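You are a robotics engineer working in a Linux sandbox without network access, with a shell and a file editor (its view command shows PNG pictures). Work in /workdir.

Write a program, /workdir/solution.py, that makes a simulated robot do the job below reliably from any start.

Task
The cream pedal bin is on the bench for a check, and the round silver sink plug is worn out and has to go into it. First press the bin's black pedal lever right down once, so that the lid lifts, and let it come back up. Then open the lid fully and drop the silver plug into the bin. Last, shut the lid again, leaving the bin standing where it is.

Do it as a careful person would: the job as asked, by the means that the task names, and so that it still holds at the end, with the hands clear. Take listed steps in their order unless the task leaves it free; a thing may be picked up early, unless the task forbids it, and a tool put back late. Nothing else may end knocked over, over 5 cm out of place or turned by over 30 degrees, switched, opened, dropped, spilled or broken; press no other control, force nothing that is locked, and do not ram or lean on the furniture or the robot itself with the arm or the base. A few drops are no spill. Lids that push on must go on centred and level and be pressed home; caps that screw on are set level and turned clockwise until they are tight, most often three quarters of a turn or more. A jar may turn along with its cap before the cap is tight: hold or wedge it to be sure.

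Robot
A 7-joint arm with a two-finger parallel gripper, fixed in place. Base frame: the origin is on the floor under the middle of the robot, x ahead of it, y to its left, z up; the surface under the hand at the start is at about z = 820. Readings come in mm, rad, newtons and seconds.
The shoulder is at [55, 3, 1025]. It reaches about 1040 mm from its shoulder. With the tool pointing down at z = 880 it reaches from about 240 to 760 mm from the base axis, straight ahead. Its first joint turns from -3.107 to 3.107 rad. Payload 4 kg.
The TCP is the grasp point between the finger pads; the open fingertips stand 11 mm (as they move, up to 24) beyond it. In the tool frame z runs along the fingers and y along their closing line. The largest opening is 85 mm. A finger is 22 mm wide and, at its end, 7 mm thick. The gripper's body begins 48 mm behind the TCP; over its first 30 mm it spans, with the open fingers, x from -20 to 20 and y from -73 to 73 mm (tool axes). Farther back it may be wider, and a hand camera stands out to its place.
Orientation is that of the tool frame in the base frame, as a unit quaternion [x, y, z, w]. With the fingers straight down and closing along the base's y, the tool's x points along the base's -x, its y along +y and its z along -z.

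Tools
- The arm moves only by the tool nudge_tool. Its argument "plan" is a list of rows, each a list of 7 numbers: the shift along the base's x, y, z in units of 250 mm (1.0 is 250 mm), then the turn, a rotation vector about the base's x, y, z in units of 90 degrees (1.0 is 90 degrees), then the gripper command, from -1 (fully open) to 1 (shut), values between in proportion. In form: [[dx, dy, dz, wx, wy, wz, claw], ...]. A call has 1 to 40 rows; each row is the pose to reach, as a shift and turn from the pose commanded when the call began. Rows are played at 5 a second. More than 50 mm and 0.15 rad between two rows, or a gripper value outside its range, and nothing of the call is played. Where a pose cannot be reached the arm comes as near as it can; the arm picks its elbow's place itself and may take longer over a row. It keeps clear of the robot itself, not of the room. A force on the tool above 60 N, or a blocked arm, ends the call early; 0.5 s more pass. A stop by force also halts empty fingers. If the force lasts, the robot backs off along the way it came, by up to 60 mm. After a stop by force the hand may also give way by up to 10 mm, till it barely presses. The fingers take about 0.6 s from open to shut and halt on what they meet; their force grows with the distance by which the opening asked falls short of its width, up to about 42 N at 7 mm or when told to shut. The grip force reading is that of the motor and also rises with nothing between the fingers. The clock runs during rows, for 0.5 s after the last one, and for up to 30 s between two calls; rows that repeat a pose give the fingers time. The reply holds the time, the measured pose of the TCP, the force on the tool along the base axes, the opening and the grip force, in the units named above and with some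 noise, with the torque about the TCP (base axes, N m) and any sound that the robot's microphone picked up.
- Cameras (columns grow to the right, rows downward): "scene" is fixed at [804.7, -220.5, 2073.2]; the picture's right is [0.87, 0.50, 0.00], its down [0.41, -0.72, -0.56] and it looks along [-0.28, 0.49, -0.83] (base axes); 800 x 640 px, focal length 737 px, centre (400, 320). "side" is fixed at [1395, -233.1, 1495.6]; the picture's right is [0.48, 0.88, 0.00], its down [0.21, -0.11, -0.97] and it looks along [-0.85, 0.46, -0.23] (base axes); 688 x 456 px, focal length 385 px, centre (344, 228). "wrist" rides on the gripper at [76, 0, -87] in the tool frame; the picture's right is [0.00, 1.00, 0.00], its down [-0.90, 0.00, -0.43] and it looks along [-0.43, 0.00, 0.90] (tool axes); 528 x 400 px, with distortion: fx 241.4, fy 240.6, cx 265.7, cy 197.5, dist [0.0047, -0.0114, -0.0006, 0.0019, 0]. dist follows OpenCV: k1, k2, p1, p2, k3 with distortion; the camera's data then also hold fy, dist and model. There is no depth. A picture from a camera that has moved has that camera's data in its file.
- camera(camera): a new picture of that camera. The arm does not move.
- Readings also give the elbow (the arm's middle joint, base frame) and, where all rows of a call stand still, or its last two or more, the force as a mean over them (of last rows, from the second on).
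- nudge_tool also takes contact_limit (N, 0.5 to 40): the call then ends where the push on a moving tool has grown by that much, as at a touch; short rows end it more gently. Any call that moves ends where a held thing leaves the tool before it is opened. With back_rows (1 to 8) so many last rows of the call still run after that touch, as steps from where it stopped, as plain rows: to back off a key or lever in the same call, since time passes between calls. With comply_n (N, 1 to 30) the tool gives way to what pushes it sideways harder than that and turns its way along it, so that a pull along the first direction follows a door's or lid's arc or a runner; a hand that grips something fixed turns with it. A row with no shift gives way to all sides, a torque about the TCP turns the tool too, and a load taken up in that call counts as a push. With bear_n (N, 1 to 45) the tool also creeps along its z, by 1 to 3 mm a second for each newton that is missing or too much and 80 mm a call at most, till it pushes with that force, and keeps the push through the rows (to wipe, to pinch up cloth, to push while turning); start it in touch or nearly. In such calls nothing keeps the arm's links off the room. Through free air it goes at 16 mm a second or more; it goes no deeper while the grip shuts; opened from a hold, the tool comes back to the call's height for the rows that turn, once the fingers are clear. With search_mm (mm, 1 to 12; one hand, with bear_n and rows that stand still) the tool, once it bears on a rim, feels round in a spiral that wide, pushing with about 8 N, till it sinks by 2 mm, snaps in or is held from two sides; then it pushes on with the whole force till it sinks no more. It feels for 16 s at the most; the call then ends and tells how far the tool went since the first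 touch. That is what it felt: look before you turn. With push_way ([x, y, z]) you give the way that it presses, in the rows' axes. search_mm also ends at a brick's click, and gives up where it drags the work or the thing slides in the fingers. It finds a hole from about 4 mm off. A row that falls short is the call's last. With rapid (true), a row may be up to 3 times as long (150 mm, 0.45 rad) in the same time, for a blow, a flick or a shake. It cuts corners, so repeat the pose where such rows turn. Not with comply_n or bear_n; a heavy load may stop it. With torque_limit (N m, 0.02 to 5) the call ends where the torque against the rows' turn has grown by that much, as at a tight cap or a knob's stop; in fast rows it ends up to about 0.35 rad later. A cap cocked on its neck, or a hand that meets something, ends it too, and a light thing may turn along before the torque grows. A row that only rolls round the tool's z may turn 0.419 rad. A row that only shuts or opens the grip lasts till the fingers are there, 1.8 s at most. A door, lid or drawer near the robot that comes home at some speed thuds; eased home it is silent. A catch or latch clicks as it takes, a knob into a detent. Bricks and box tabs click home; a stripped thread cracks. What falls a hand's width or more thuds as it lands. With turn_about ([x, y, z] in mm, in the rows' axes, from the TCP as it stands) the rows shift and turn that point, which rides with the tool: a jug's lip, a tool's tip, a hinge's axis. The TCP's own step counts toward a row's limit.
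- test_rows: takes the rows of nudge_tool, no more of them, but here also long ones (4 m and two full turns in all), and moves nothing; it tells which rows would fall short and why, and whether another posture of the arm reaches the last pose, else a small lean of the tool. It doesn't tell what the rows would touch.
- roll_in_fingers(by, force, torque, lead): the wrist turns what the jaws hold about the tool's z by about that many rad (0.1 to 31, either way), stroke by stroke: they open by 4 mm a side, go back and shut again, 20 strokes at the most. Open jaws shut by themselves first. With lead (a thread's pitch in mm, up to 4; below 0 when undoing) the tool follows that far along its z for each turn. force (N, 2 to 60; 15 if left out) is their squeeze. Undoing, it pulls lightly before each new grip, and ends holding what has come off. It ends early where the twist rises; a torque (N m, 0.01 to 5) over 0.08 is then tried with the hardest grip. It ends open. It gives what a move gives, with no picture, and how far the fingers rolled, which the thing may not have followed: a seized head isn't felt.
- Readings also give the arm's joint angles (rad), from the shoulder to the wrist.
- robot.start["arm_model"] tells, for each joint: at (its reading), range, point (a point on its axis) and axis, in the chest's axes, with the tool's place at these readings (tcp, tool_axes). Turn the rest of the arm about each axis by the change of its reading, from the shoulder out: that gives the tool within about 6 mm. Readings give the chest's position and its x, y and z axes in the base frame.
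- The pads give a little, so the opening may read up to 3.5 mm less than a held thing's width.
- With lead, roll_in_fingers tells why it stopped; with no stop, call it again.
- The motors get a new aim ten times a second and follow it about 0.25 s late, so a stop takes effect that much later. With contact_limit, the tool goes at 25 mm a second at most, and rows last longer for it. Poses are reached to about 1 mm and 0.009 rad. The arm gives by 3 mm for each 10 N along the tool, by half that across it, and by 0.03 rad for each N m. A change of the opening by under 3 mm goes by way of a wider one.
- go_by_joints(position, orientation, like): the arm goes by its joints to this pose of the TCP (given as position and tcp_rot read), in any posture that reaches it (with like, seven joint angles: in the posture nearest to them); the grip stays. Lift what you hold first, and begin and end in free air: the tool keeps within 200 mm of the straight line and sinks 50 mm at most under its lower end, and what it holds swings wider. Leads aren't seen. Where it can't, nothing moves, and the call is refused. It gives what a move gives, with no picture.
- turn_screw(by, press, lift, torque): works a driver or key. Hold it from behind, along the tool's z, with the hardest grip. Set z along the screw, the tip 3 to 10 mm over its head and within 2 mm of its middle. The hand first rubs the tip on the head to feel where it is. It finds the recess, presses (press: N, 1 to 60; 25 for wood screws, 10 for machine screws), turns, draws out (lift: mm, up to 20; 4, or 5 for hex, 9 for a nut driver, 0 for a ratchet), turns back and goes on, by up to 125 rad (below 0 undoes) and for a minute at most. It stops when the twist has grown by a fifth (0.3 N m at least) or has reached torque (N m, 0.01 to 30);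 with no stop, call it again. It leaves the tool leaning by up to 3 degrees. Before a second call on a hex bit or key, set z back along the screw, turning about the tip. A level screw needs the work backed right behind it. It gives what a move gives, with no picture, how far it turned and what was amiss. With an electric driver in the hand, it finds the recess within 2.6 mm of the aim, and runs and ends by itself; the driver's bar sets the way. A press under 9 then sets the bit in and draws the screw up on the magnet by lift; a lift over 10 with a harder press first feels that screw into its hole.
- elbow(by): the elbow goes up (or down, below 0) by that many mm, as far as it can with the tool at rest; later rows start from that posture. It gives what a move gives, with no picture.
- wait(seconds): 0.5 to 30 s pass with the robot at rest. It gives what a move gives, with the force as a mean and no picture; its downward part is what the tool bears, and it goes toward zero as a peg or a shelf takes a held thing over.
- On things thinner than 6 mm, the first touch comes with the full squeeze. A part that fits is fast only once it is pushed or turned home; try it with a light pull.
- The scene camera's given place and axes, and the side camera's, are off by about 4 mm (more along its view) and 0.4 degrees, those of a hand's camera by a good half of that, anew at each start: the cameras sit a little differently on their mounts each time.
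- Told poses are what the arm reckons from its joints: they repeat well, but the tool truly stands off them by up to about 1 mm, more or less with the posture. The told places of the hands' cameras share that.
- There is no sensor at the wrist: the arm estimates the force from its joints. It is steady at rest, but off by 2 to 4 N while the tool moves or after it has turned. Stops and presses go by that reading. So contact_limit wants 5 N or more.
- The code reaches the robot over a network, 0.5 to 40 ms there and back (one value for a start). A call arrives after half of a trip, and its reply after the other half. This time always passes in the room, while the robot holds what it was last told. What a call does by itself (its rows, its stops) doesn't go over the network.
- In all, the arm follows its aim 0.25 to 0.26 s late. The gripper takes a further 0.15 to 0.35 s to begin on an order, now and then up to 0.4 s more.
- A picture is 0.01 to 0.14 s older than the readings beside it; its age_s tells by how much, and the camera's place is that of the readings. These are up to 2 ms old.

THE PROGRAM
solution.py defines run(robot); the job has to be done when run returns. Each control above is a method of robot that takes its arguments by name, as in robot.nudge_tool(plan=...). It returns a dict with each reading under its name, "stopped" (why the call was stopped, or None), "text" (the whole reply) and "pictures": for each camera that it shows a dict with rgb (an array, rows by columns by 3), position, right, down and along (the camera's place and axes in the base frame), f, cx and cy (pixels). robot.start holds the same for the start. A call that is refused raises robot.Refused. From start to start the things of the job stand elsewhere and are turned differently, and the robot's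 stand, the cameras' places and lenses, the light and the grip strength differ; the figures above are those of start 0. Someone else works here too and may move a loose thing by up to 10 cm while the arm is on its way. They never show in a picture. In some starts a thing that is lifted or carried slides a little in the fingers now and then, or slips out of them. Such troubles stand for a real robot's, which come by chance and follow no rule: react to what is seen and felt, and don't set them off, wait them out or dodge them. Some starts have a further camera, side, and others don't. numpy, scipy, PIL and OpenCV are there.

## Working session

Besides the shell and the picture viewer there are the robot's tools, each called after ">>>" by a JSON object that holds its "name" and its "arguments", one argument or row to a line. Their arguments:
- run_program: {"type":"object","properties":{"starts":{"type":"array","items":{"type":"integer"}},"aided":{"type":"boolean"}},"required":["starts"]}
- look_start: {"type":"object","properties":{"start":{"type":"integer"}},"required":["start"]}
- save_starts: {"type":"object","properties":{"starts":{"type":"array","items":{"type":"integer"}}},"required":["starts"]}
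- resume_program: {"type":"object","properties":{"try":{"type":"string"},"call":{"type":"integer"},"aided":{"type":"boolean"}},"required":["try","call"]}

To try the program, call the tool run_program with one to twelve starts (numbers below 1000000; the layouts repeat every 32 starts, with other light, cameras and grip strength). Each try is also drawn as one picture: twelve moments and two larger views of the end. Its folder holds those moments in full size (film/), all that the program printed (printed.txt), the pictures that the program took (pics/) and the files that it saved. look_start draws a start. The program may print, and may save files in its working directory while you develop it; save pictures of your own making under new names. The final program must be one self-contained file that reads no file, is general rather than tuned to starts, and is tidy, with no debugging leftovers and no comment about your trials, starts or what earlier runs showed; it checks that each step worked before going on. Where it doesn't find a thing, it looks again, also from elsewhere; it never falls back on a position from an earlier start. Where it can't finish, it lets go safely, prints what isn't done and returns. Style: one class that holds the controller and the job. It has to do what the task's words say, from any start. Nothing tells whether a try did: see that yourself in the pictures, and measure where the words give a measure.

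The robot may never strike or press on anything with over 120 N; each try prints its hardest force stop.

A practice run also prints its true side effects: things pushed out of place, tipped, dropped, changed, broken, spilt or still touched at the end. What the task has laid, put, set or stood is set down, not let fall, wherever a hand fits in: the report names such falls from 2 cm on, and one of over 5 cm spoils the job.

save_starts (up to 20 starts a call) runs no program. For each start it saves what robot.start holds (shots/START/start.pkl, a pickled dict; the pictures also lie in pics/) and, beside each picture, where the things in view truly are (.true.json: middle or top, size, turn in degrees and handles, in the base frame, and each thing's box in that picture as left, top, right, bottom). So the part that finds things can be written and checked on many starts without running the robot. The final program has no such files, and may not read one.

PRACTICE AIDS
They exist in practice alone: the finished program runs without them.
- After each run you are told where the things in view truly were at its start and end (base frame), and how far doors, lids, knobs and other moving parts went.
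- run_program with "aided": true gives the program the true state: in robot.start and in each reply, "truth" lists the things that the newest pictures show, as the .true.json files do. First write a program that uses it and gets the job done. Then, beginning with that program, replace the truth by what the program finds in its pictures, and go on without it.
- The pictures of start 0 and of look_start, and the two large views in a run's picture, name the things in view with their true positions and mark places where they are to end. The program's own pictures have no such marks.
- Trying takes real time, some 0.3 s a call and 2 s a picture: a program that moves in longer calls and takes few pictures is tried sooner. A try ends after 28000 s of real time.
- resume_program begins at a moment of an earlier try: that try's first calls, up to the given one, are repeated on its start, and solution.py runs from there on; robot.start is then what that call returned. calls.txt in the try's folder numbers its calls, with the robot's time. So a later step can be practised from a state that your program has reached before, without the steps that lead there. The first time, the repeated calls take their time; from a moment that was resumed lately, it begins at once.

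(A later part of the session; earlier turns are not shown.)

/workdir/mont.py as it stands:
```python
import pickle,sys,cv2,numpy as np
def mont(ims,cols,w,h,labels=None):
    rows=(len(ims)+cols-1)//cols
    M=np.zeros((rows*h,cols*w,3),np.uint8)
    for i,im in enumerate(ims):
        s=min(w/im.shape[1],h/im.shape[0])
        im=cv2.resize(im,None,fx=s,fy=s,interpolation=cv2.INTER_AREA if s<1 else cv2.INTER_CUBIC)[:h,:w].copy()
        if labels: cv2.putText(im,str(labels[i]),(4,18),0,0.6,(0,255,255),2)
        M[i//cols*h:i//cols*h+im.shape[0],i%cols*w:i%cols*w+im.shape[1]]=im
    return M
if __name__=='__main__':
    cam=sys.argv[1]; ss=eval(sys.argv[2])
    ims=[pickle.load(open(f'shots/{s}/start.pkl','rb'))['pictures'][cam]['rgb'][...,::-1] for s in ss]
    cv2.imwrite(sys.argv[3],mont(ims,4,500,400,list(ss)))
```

View /workdir/v/m1.png

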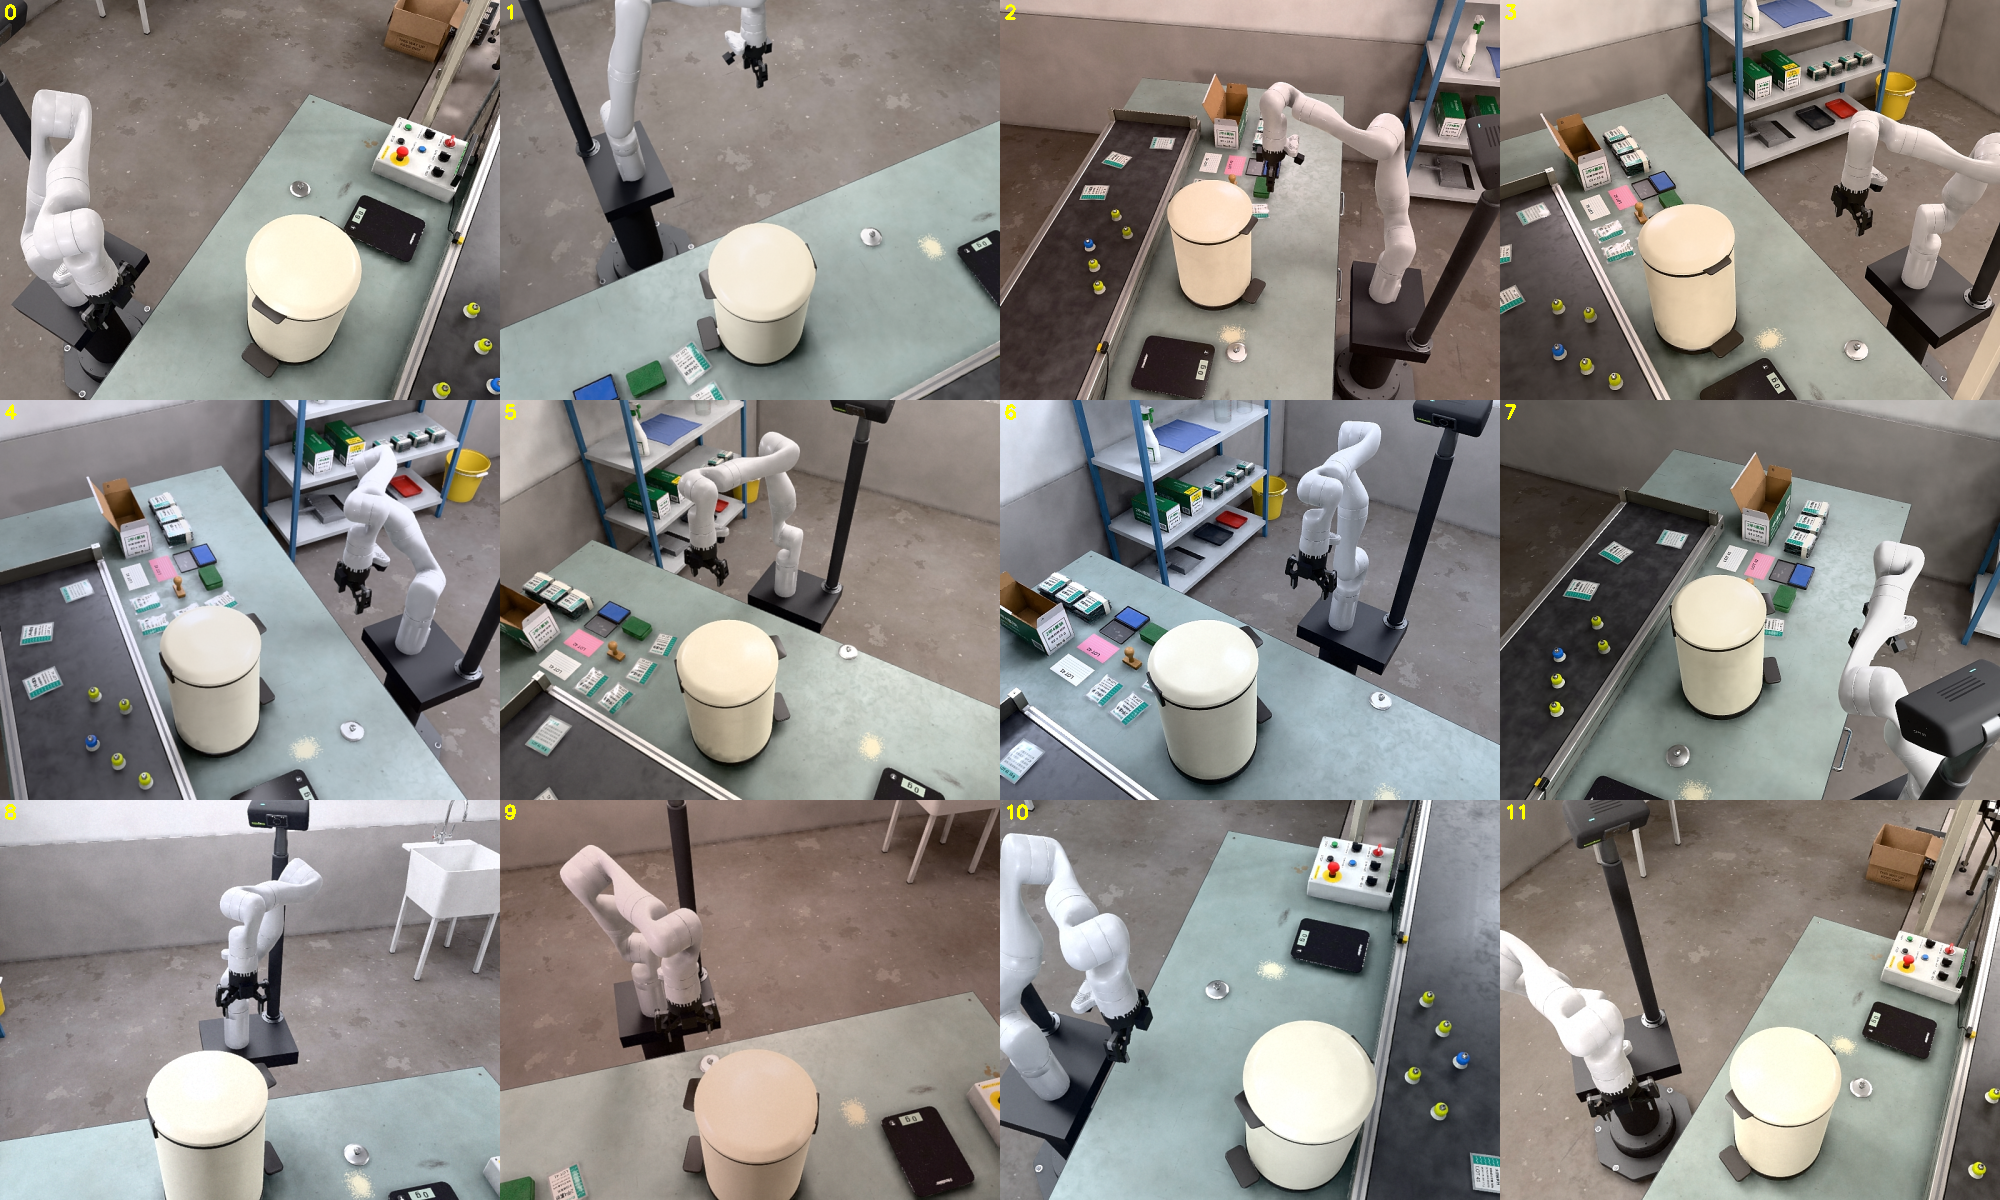

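View /workdir/v/m2.png

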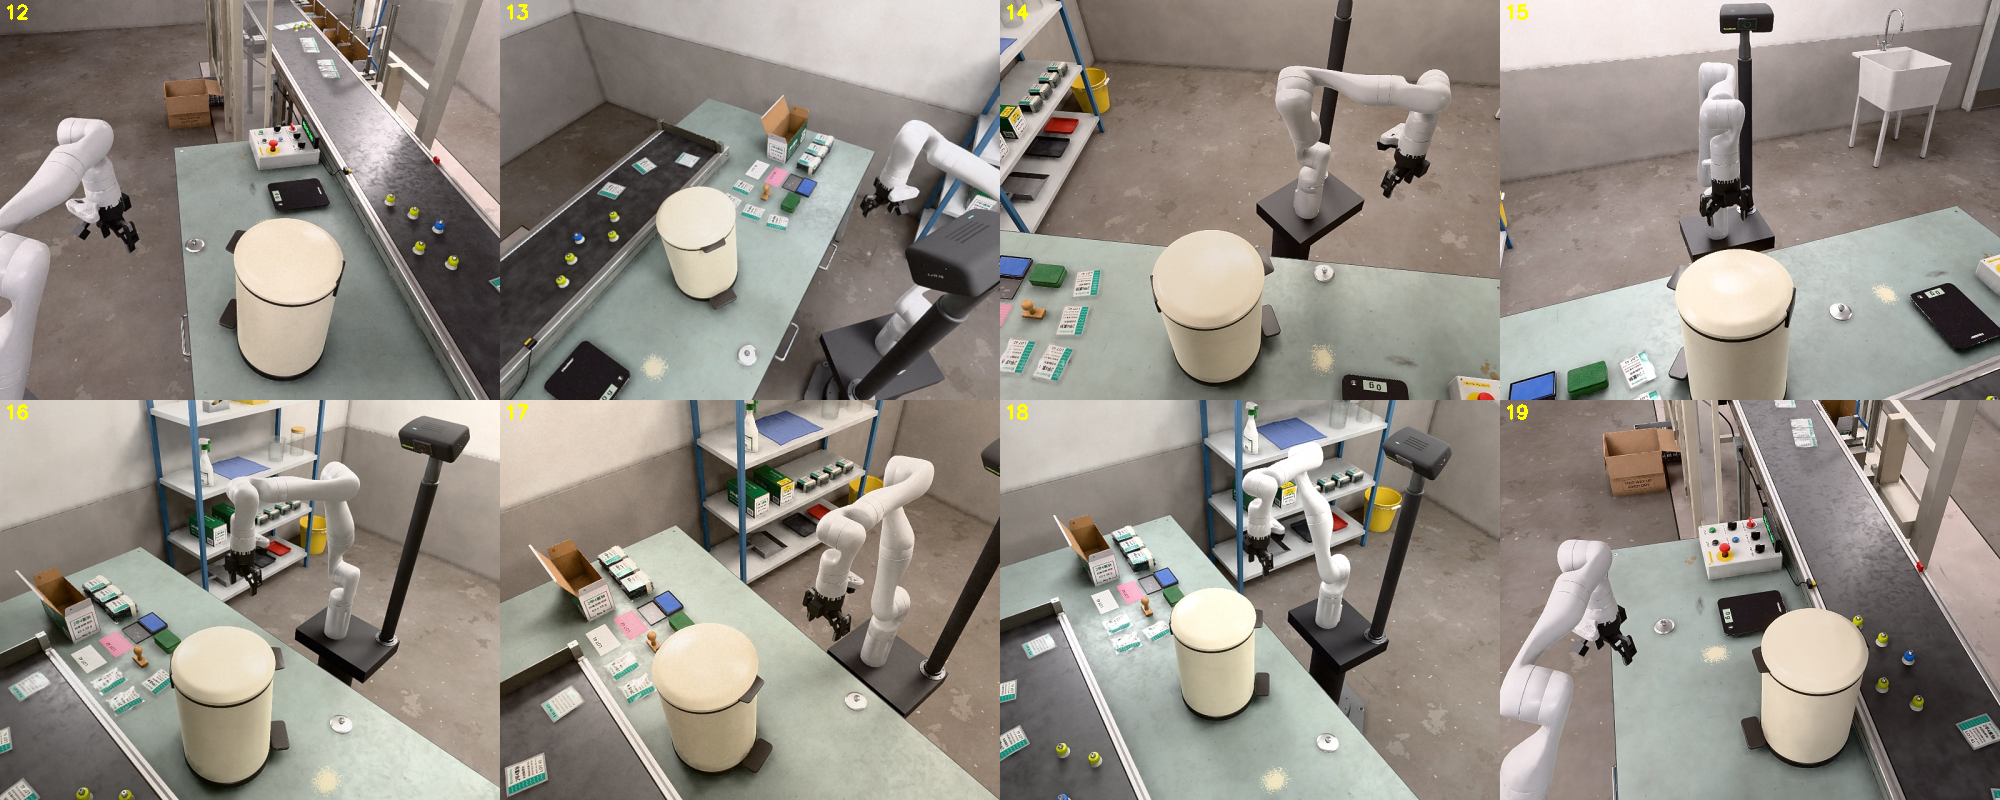

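```bash
cd /workdir; cat > crop.py <<'E'
import pickle,json,cv2,sys
from mont import mont
ims=[];L=[]
for s in range(20):
  d=pickle.load(open(f'shots/{s}/start.pkl','rb'))
  for cam in ['scene','wrist','side']:
    t=json.load(open(f'shots/{s}/pics/000_{cam}.true.json'))['things']
    for x in t:
        if x['name']=='plug' and 'box' in x:
            l,tp,r,b=x['box']; m=10
            im=d['pictures'][cam]['rgb'][max(0,tp-m):b+m,max(0,l-m):r+m,::-1]
            if im.size: ims.append(im);L.append(f'{s}{cam}')
cv2.imwrite('v/plugs.png',mont(ims,9,200,200,L))
ims=[];L=[]
for s,cam in [(0,'scene'),(0,'side'),(3,'scene'),(3,'side'),(6,'scene'),(8,'side'),(10,'scene'),(14,'side')]:
    d=pickle.load(open(f'shots/{s}/start.pkl','rb'))
    t={x['name']:x for x in json.load(open(f'shots/{s}/pics/000_{cam}.true.json'))['things']}
    l,tp,r,b=t['pedal bin']['box'];m=50
    ims.append(d['pictures'][cam]['rgb'][max(0,tp-m-30):b+m,max(0,l-m):r+m,::-1])
cv2.imwrite('v/bins.png',mont(ims,4,500,600))
E
python3 crop.py; python3 mont.py side "range(0,12)" v/m4.png
```

```text
(no output)
```

View /workdir/v/plugs.png

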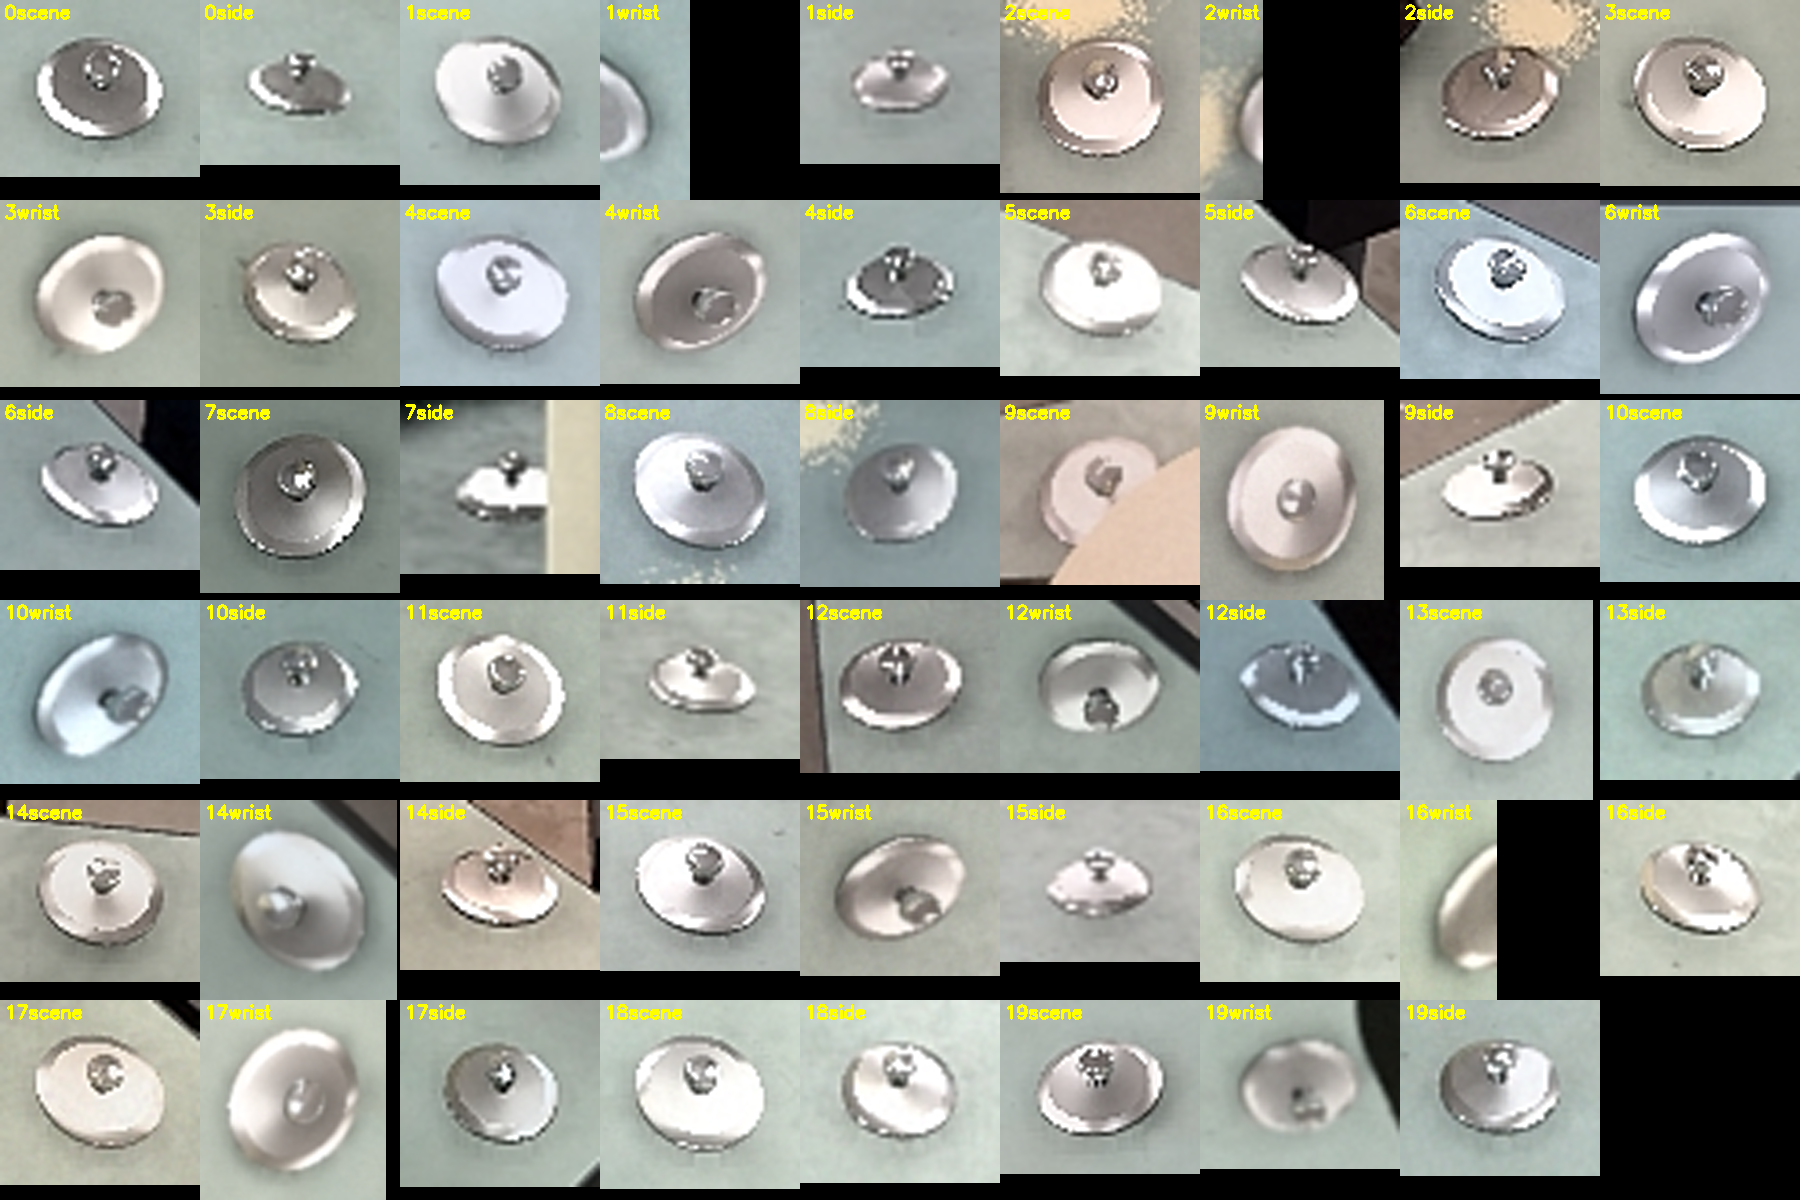

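View /workdir/v/bins.png

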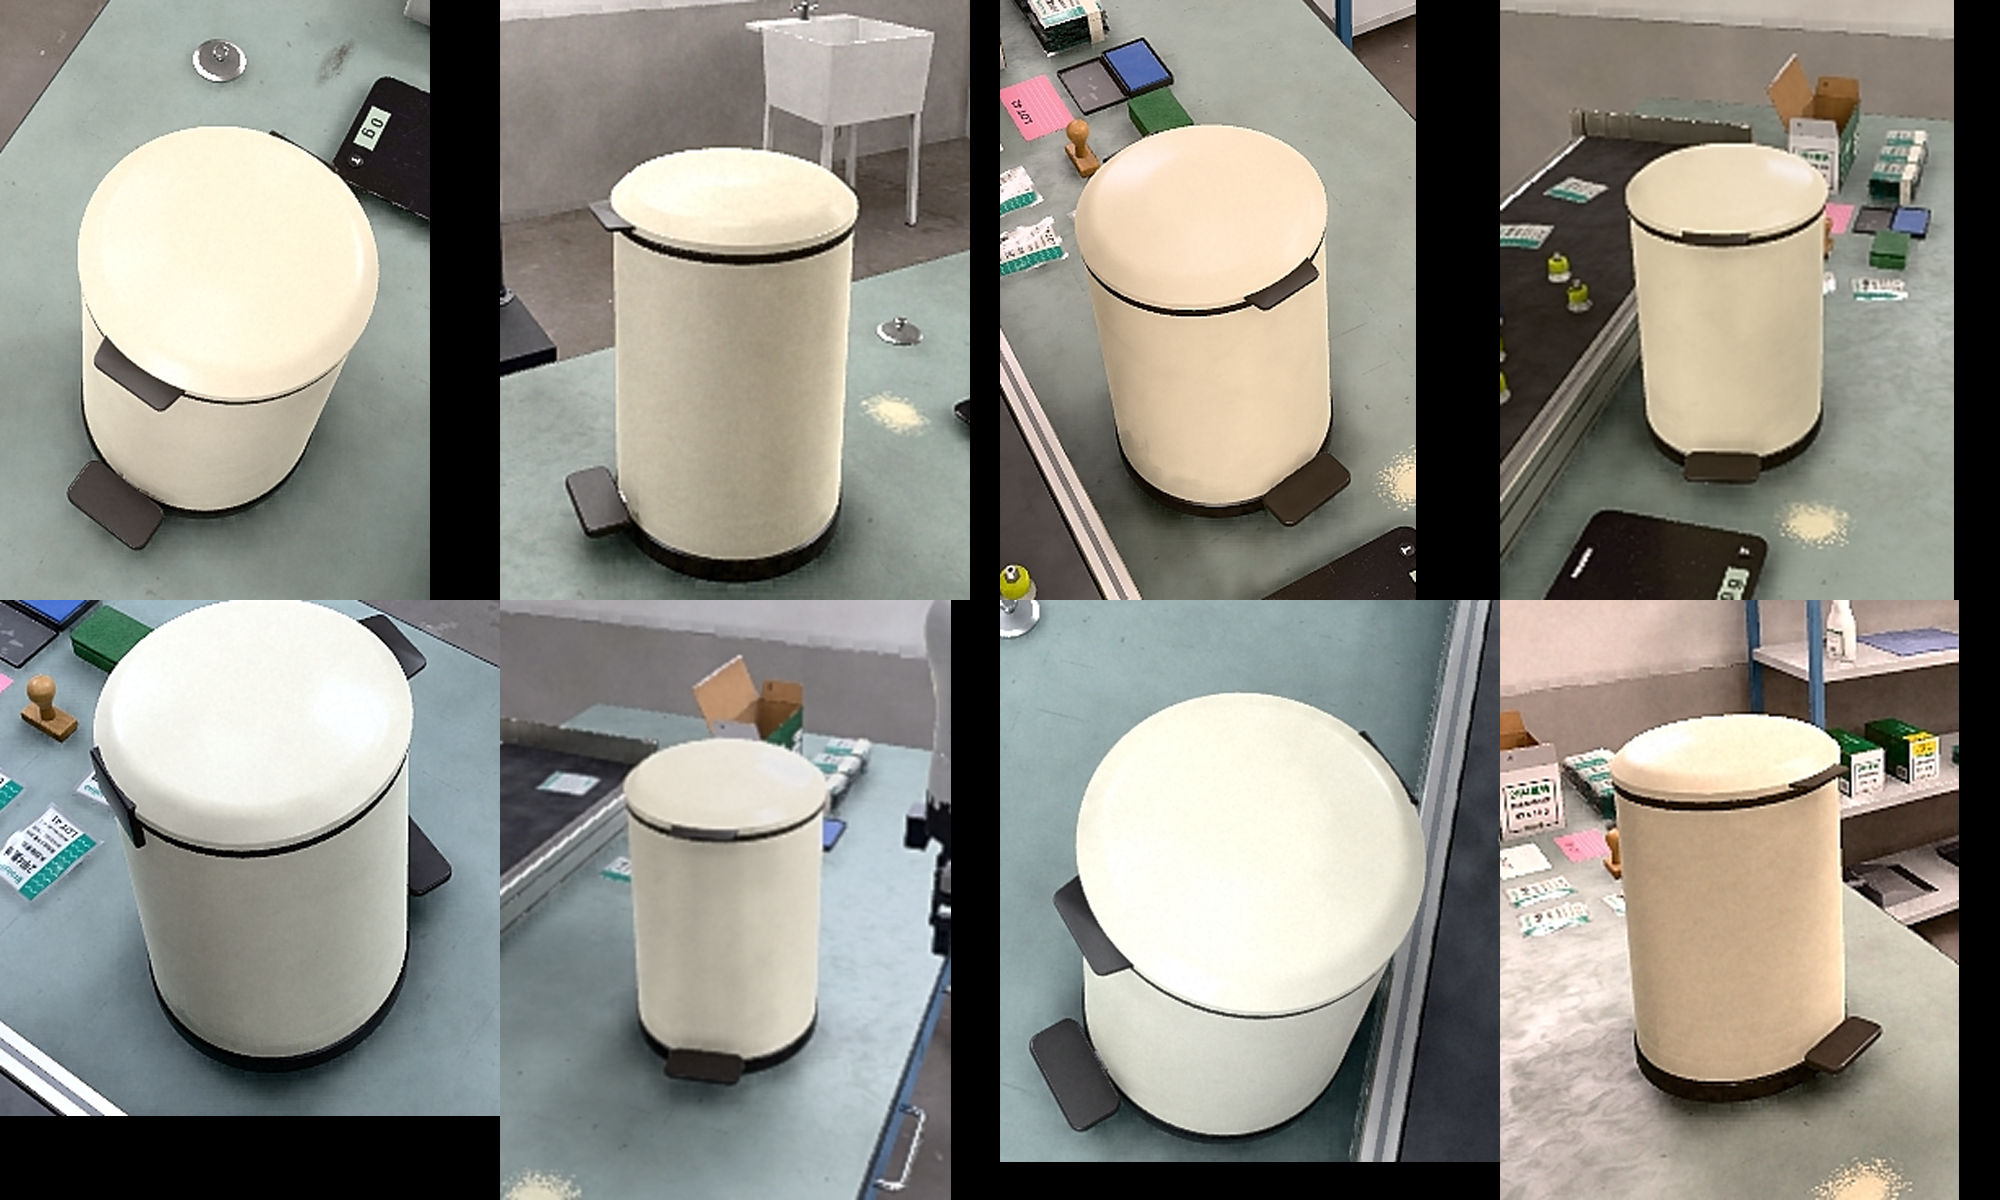

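```bash
cd /workdir; cat > data.py <<'E'
import pickle,json,glob,numpy as np
def starts(): return sorted(int(x.split('/')[1]) for x in glob.glob('shots/*'))
def load(s): return pickle.load(open(f'shots/{s}/start.pkl','rb'))
def truth(s):
    T={}
    for f in glob.glob(f'shots/{s}/pics/*.true.json'):
        for x in json.load(open(f))['things']: T[x['name']]=x
    l=T['pedal bin lid'];p=T['pedal']
    f=np.array(l['handles'][0])-l['pivot']+np.array(p['handles'][0])-p['pivot'];f[2]=0;f/=np.linalg.norm(f)
    return np.array(T['pedal bin']['centre'][:2]),np.arctan2(f[1],f[0]),np.array(T['plug']['centre'][:2]) if 'plug' in T else None
E
python3 -c "
from data import *
for s in starts():
    c,a,p=truth(s);d=load(s)
    v=c-[60,0];az=np.arctan2(v[1],v[0]);rel=(a-az)%(2*np.pi)-np.pi
    f=np.array([np.cos(a),np.sin(a)]);l=np.array([-f[1],f[0]])
    print(s,'dist %.0f az %.0f rel %.0f'%(np.linalg.norm(v),np.degrees(az),np.degrees(rel)),'plug r %.0f az %.0f  d_bin %.0f'%(np.linalg.norm(p-[60,0]),np.degrees(np.arctan2(p[1],p[0]-60)),np.linalg.norm(p-c)),np.round([(p-c)@f,(p-c)@l]),'hand-bin %.0f'%np.linalg.norm(c-d['position'][:2]),d['joint angles'])
"
```

```text
0 dist 659 az 20 rel 63 plug r 777 az 55  d_bin 454 [-392. -229.] hand-bin 410 [-2.08, -0.438, -1.288, 1.567, -0.424, 1.691, -2.375]
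1 dist 753 az -79 rel 70 plug r 865 az -47  d_bin 454 [-420. -171.] hand-bin 684 [-0.065, 0.305, 0.305, 1.234, -0.091, 1.614, -2.791]
2 dist 594 az 9 rel -28 plug r 584 az 37  d_bin 282 [ 197. -202.] hand-bin 263 [0.047, 0.312, 0.457, 1.239, -0.136, 1.62, -2.758]
3 dist 764 az -14 rel -66 plug r 424 az 21  d_bin 482 [393. 278.] hand-bin 452 [-2.072, -0.456, -1.272, 1.566, -0.438, 1.702, -2.372]
4 dist 734 az 4 rel 2 plug r 464 az 33  d_bin 393 [ 317. -231.] hand-bin 421 [-0.99, 0.621, -1.932, 1.571, 0.59, 1.778, 2.262]
5 dist 706 az 12 rel -56 plug r 441 az 56  d_bin 491 [468. 148.] hand-bin 347 [0.002, 0.304, 0.284, 1.236, -0.084, 1.614, -2.873]
6 dist 707 az -6 rel -17 plug r 415 az 40  d_bin 515 [ 488. -164.] hand-bin 396 [1.382, -0.117, 1.279, 1.621, 0.112, 1.553, 3.033]
7 dist 642 az 31 rel 46 plug r 656 az 54  d_bin 264 [-159. -211.] hand-bin 408 [-1.991, -0.531, -1.206, 1.571, -0.501, 1.752, -2.405]
8 dist 646 az -15 rel -63 plug r 645 az 20  d_bin 391 [386. -65.] hand-bin 339 [-2.061, -0.471, -1.258, 1.567, -0.452, 1.714, -2.374]
9 dist 692 az 15 rel 53 plug r 360 az 22  d_bin 338 [ 168. -293.] hand-bin 258 [-0.368, 0.426, -0.925, 1.213, 0.339, 1.658, 2.66]
10 dist 684 az 1 rel 45 plug r 521 az 47  d_bin 495 [ -37. -493.] hand-bin 371 [-1.944, -0.532, -1.204, 1.569, -0.503, 1.754, -2.449]
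11 dist 639 az 41 rel 67 plug r 832 az 60  d_bin 303 [-301.   35.] hand-bin 357 [-0.471, 0.483, -1.098, 1.21, 0.429, 1.686, 2.618]
12 dist 672 az -28 rel -50 plug r 738 az 9  d_bin 455 [ 397. -222.] hand-bin 432 [-0.361, 0.424, -0.92, 1.213, 0.333, 1.655, 2.658]
13 dist 719 az 54 rel -40 plug r 515 az 81  d_bin 351 [351. -14.] hand-bin 607 [1.874, -0.583, 1.159, 1.62, 0.538, 1.749, 2.461]
14 dist 642 az -67 rel -44 plug r 336 az -35  d_bin 399 [381. 117.] hand-bin 596 [-1.152, 0.524, -1.847, 1.569, 0.51, 1.712, 2.484]
15 dist 750 az -12 rel 65 plug r 646 az 20  d_bin 395 [-226. -324.] hand-bin 311 [0.012, 0.302, 0.284, 1.236, -0.084, 1.614, -2.883]
16 dist 729 az 10 rel -49 plug r 520 az 37  d_bin 354 [351.  44.] hand-bin 376 [0.056, 0.312, 0.456, 1.239, -0.136, 1.62, -2.768]
17 dist 650 az -8 rel -65 plug r 260 az 24  d_bin 449 [307. 328.] hand-bin 339 [1.463, -0.171, 1.318, 1.621, 0.166, 1.56, 2.991]
18 dist 591 az 12 rel -45 plug r 614 az 51  d_bin 405 [ 357. -191.] hand-bin 321 [1.693, -0.508, 1.213, 1.618, 0.476, 1.698, 2.681]
19 dist 750 az -26 rel -16 plug r 787 az 18  d_bin 576 [ 324. -476.] hand-bin 486 [-0.346, 0.422, -0.908, 1.215, 0.328, 1.651, 2.653]
```

```bash
cd /workdir; cat > base.py <<'E'
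import numpy as np, pickle, time
from scipy.spatial.transform import Rotation as Rot
UP=np.array([0,0,1.])
def unit(v): v=np.asarray(v,float); return v/np.linalg.norm(v)
def frame(z,xh):
    z=unit(z);x=unit(xh-z*(xh@z));return np.column_stack([x,np.cross(z,x),z])
class B:
    def __init__(s,robot):
        s.robot=robot;s.r=robot.start;s.claw=-1;s.n=0
        s.T={x['name']:x for x in robot.start.get('truth',[])}
    @property
    def p(s): return np.array(s.r['position'])
    @property
    def R(s): return Rot.from_quat(s.r['tcp_rot']).as_matrix()
    def log(s,tag,r=None):
        r=r or s.r
        T={x['name']:x for x in r.get('truth',[]) or []}
        print(tag,'t',r['time'],r['position'],'F',r['ft_force'],'w',r['width'],r['finger_force'],'q',r['joint angles'],'stop',r['stopped'],{k:(v.get('now'),v['centre']) for k,v in T.items() if k in('pedal','pedal bin lid','plug','pedal bin')},[ (k,r[k]) for k in r if k not in ('time','position','ft_force','width','finger_force','joint angles','stopped','truth','text','pictures','tcp_rot','moment','elbow','chest position','chest axes','arm_model')])
    def path(s,poses,claw=None,step=40,turn=.13,hold=0,**kw):
        if claw is not None: s.claw=claw
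        p0,R0=s.p,s.R;pts=[];a,A=p0,R0
        for b,Bm in poses:
            w=Rot.from_matrix(Bm@A.T).as_rotvec()
            n=max(1,int(np.ceil(max(np.linalg.norm(b-a)/step,np.linalg.norm(w)/turn))))
            pts+=[(a+(b-a)*k/n,Rot.from_rotvec(w*k/n).as_matrix()@A) for k in range(1,n+1)]
            a,A=b,Bm
        pts+=[pts[-1]]*hold
        for i in range(0,len(pts),20):
            rows=[[*((p-p0)/250),*(Rot.from_matrix(R@R0.T).as_rotvec()/(np.pi/2)),s.claw] for p,R in pts[i:i+20]]
            s.r=s.robot.nudge_tool(plan=[[float(x) for x in r] for r in rows],**kw)
            if s.r['stopped']: break
            p0,R0=s.p,s.R
        return s.r
    def go(s,p,R=None,**kw): return s.path([(np.array(p,float),s.R if R is None else R)],**kw)
    def pic(s,cam,tag=''):
        r=s.robot.camera(camera=cam);s.n+=1
        pickle.dump(r,open(f'p{s.n:02d}_{cam}_{tag}.pkl','wb'));s.log('pic '+tag,r);return r
    def bin(s):
        T=s.T;l=T['pedal bin lid'];p=T['pedal']
        f=np.array(l['handles'][0])-l['pivot']+np.array(p['handles'][0])-p['pivot'];f[2]=0
        c=np.array(T['pedal bin']['centre']);c[2]=0
        return c,unit(f)
E
cat > exp.py <<'E'
def run(robot):
    s=B(robot);c,f=s.bin()
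    t=np.radians(28);R=frame(-UP*np.cos(t)-f*np.sin(t),f)
    s.go(c+f*260+UP*1020,R,claw=1);s.log('pre');print(s.r['text']);print(list(s.r['pictures']))
    s.pic('wrist','a')
    s.go(c+f*168+UP*910,R);s.log('over');s.pic('wrist','b');s.pic('side','b')
    s.go(s.p-UP*40,R,contact_limit=5,step=4);s.log('touch');print(s.r['text']);s.pic('scene','touch')
    for i in range(16):
        s.r=robot.nudge_tool(plan=[[0,0,-3/250,0,0,0,1]]*4);s.pic('scene','press')
        if s.r['stopped'] or s.r['ft_force'][2]>42: break
    s.pic('side','down');s.pic('wrist','down')
    s.go(s.p+UP*50,R,step=10);s.log('up')
    for i in range(4):
        s.pic('scene','after');s.r=robot.wait(seconds=0.5);s.log('w')
E
cat base.py exp.py > solution.py
```

```text
(no output)
```

>>> {"name": "run_program", "arguments": {
  "starts": [6],
  "aided": true
}}

```text
start 6: the program crashed; ended at 2 s after 2 calls; force stops 0; side effects: none; picture: runs/002_start6/film.png
truly, at the start (base frame, mm): pedal middle [625.0, -12.0, 859.0], turned to -0.0 degrees (shut 0.0, open 6.0); pedal bin lid middle [763.0, -69.0, 1183.0], turned to -0.0 degrees (shut 0.0, open 94.0); plug middle [376.0, 269.0, 833.0], turned -33.0 degrees; pedal bin middle [764.0, -69.0, 992.0], turned -112.0 degrees
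truly, at the end (base frame, mm): pedal middle [625.0, -12.0, 859.0], turned to -0.0 degrees (shut 0.0, open 6.0); pedal bin lid middle [763.0, -69.0, 1183.0], turned to -0.0 degrees (shut 0.0, open 94.0); plug middle [376.0, 269.0, 833.0], turned -33.0 degrees; pedal bin middle [764.0, -69.0, 992.0], turned -112.0 degrees; weed killer sachet middle [565.0, -340.0, 823.0], turned 13.0 degrees; weed killer sachet middle [690.0, -335.0, 823.0], turned 7.0 degrees
truly, parts that move: pedal turns from 0 (shut) to 6 (open) degrees: -0 at the start, -0 to -0 on the way, -0 at the end; pedal bin lid turns from 0 (shut) to 94 (open) degrees: -0 at the start, -0 to -0 on the way, -0 at the end; spares drawer slides from 0 (shut) to 340 (open) mm: 0 at the start, 0 to 0 on the way, 0 at the end
pre t 2.0 [523.2, 30.6, 1019.6] F [-1.5, -0.8, -0.9] w 0.0 23.1 q [2.417, -0.264, 2.011, 1.936, 0.777, 0.859, 1.943] stop None {'pedal': (-0.0, [625.0, -12.0, 859.0]), 'pedal bin lid': (-0.0, [763.0, -69.0, 1183.0]), 'plug': (None, [376.0, 269.0, 833.0]), 'pedal bin': (None, [764.0, -69.0, 992.0])} [("joints allow a turn about the tool's z of", [5.236, -1.396])]
time: 2.0
position: [523.2, 30.6, 1019.6]
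tcp_rot: [0.19, 0.952, -0.047, 0.236]
ft_force: [-1.5, -0.8, -0.9]
moment: [0.14, -0.17, 0.1]
width: 0.0
finger_force: 23.1
joint angles: [2.417, -0.264, 2.011, 1.936, 0.777, 0.859, 1.943]
elbow: [147.2, -58.0, 1433.0]
joints allow a turn about the tool's z of: [5.236, -1.396]
chest position: [0.1, 0.0, 1024.8]
chest axes: [[1.0, 0.0, 0.0], [0.0, 1.0, 0.0], [0.0, 0.0, 1.0]]
[]
Traceback (most recent call last):
  File "solution.py", line 47, in run
    s.pic('wrist','a')
    ~~~~~^^^^^^^^^^^^^
  File "solution.py", line 37, in pic
    pickle.dump(r,open(f'p{s.n:02d}_{cam}_{tag}.pkl','wb'));s.log('pic '+tag,r);return r
                                                            ~~~~~^^^^^^^^^^^^^^
  File "solution.py", line 18, in log
    print(tag,'t',r['time'],r['position'],'F',r['ft_force'],'w',r['width'],r['finger_force'],'q',r['joint angles'],'stop',r['stopped'],{k:(v.get('now'),v['centre']) for k,v in T.items() if k in('pedal','pedal bin lid','plug','pedal bin')},[ (k,r[k]) for k in r if k not in ('time','position','ft_force','width','finger_force','joint angles','stopped','truth','text','pictures','tcp_rot','moment','elbow','chest position','chest axes','arm_model')])
                  ~^^^^^^^^
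KeyError: 'time'
```

```bash
cd /workdir; ls -R runs | head -40; python3 -c "
import pickle,glob
d=pickle.load(open(glob.glob('runs/002*/p01*')[0],'rb'));print({k:v for k,v in d.items() if k!='pictures'})"
python3 - <<'E'
s=open('/workdir/base.py').read()
s=s.replace("r=r or s.r\n","r={**s.r,**(r or {})}\n")
open('/workdir/base.py','w').write(s)
E
cat base.py exp.py > solution.py
```

```text
runs:
002_start6

runs/002_start6:
calls.txt
film
film.png
p01_wrist_a.pkl
pics
printed.txt
solution.py

runs/002_start6/film:
00_0s.png
01_0s.png
02_0s.png
03_0s.png
04_0s.png
05_0s.png
06_2s.png
07_2s.png
08_2s.png
09_2s.png
10_2s.png
11_2s.png

runs/002_start6/pics:
000_scene.json
000_scene.png
000_side.json
000_side.png
000_wrist.json
000_wrist.png
002_wrist.json
002_wrist.png
{'stopped': None, 'text': 'taken', 'taken': '', 'truth': [{'name': 'pedal', 'centre': [625.0, -12.0, 859.0], 'handles': [[623.0, -10.0, 864.0]], 'moves': 'turns', 'axis': [-0.38, -0.92, 0.0], 'pivot': [852.0, -105.0, 856.0], 'now': -0.0, 'shut_open': [0.0, 6.0]}, {'name': 'pedal bin lid', 'centre': [763.0, -69.0, 1183.0], 'handles': [[637.0, -17.0, 1171.0]], 'moves': 'turns', 'axis': [0.38, 0.92, 0.0], 'pivot': [879.0, -117.0, 1169.0], 'now': -0.0, 'shut_open': [0.0, 94.0]}, {'name': 'plug', 'centre': [376.0, 269.0, 833.0], 'size': [68.0, 68.0, 27.0], 'yaw': -33.0, 'tilt': 0, 'foot_top_z': [820.0, 847.0], 'handles': [[376.0, 269.0, 842.0]]}, {'name': 'pedal bin', 'centre': [764.0, -69.0, 992.0], 'size': [250.0, 250.0, 345.0], 'yaw': -112.0, 'tilt': 0, 'foot_top_z': [820.0, 1165.0]}, {'name': 'weed killer sachet', 'centre': [565.0, -340.0, 823.0], 'size': [96.0, 79.0, 6.0], 'yaw': 13.0, 'tilt': 0, 'foot_top_z': [820.0, 826.0]}, {'name': 'weed killer sachet', 'centre': [690.0, -335.0, 823.0], 'size': [96.0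, 79.0, 6.0], 'yaw': 7.0, 'tilt': 0, 'foot_top_z': [820.0, 826.0]}]}
```

>>> {"name": "run_program", "arguments": {
  "starts": [6],
  "aided": true
}}

```text
start 6: the program ran to its end; ended at 32 s after 50 calls; force stops 0; side effects: none; picture: runs/003_start6/film.png
truly, at the start (base frame, mm): pedal middle [625.0, -12.0, 859.0], turned to -0.0 degrees (shut 0.0, open 6.0); pedal bin lid middle [763.0, -69.0, 1183.0], turned to -0.0 degrees (shut 0.0, open 94.0); plug middle [376.0, 269.0, 833.0], turned -33.0 degrees; pedal bin middle [764.0, -69.0, 992.0], turned -112.0 degrees
truly, at the end (base frame, mm): pedal middle [625.0, -12.0, 859.0], turned to -0.0 degrees (shut 0.0, open 6.0); pedal bin lid middle [763.0, -69.0, 1183.0], turned to -0.0 degrees (shut 0.0, open 94.0); plug middle [376.0, 269.0, 833.0], turned -33.0 degrees; pedal bin middle [764.0, -69.0, 992.0], turned -113.0 degrees; weed killer sachet middle [565.0, -340.0, 823.0], turned 13.0 degrees; weed killer sachet middle [690.0, -335.0, 823.0], turned 7.0 degrees; weed killer sachet middle [815.0, -340.0, 823.0], turned -5.0 degrees
truly, parts that move: pedal turns from 0 (shut) to 6 (open) degrees: -0 at the start, -0 to 6.5 on the way, -0 at the end; pedal bin lid turns from 0 (shut) to 94 (open) degrees: -0 at the start, -0 to 68.3 on the way, -0 at the end; spares drawer slides from 0 (shut) to 340 (open) mm: 0 at the start, 0 to 0 on the way, 0 at the end
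's z of", [5.061, -1.396]), ('taken', '')]
w t 29.1 [608.8, -4.6, 891.7] F [-0.6, 0.0, -1.4] w 0.0 23.5 q [2.648, -0.644, 2.307, 1.892, 1.241, 0.731, 1.653] stop None {'pedal': (-0.0, [625.0, -12.0, 859.0]), 'pedal bin lid': (-0.0, [763.0, -69.0, 1183.0]), 'plug': (None, [376.0, 269.0, 833.0]), 'pedal bin': (None, [764.0, -69.0, 992.0])} [('mean force', [-0.54, 0.3, -1.32]), ('heard', 'thud')]
pic after t 29.1 [608.8, -4.6, 891.7] F [-0.6, 0.0, -1.4] w 0.0 23.5 q [2.648, -0.644, 2.307, 1.892, 1.241, 0.731, 1.653] stop None {'pedal': (-0.0, [625.0, -12.0, 859.0]), 'pedal bin lid': (-0.0, [763.0, -69.0, 1183.0]), 'plug': (None, [376.0, 269.0, 833.0]), 'pedal bin': (None, [764.0, -69.0, 992.0])} [('mean force', [-0.54, 0.3, -1.32]), ('heard', 'thud'), ('taken', '')]
w t 30.1 [608.8, -4.7, 891.7] F [-0.8, 0.2, -1.7] w 0.0 23.7 q [2.648, -0.644, 2.307, 1.892, 1.241, 0.731, 1.653] stop None {'pedal': (-0.0, [625.0, -12.0, 859.0]), 'pedal bin lid': (-0.0, [763.0, -69.0, 1183.0]), 'plug': (None, [376.0, 269.0, 833.0]), 'pedal bin': (None, [764.0, -69.0, 992.0])} [('mean force', [-0.46, 0.24, -1.43])]
pic after t 30.1 [608.8, -4.7, 891.7] F [-0.8, 0.2, -1.7] w 0.0 23.7 q [2.648, -0.644, 2.307, 1.892, 1.241, 0.731, 1.653] stop None {'pedal': (-0.0, [625.0, -12.0, 859.0]), 'pedal bin lid': (-0.0, [763.0, -69.0, 1183.0]), 'plug': (None, [376.0, 269.0, 833.0]), 'pedal bin': (None, [764.0, -69.0, 992.0])} [('mean force', [-0.46, 0.24, -1.43]), ('taken', '')]
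w t 31.2 [608.8, -4.7, 891.7] F [-0.9, 0.4, -0.7] w 0.0 23.7 q [2.648, -0.644, 2.307, 1.892, 1.241, 0.731, 1.653] stop None {'pedal': (-0.0, [625.0, -12.0, 859.0]), 'pedal bin lid': (-0.0, [763.0, -69.0, 1183.0]), 'plug': (None, [376.0, 269.0, 833.0]), 'pedal bin': (None, [764.0, -69.0, 992.0])} [('mean force', [-0.73, 0.36, -1.09])]
pic after t 31.2 [608.8, -4.7, 891.7] F [-0.9, 0.4, -0.7] w 0.0 23.7 q [2.648, -0.644, 2.307, 1.892, 1.241, 0.731, 1.653] stop None {'pedal': (-0.0, [625.0, -12.0, 859.0]), 'pedal bin lid': (-0.0, [763.0, -69.0, 1183.0]), 'plug': (None, [376.0, 269.0, 833.0]), 'pedal bin': (None, [764.0, -69.0, 992.0])} [('mean force', [-0.73, 0.36, -1.09]), ('taken', '')]
w t 32.2 [608.8, -4.7, 891.7] F [-0.6, 0.5, -0.1] w 0.0 24.1 q [2.648, -0.644, 2.307, 1.892, 1.241, 0.731, 1.653] stop None {'pedal': (-0.0, [625.0, -12.0, 859.0]), 'pedal bin lid': (-0.0, [763.0, -69.0, 1183.0]), 'plug': (None, [376.0, 269.0, 833.0]), 'pedal bin': (None, [764.0, -69.0, 992.0])} [('mean force', [-0.53, 0.56, -0.37])]
```

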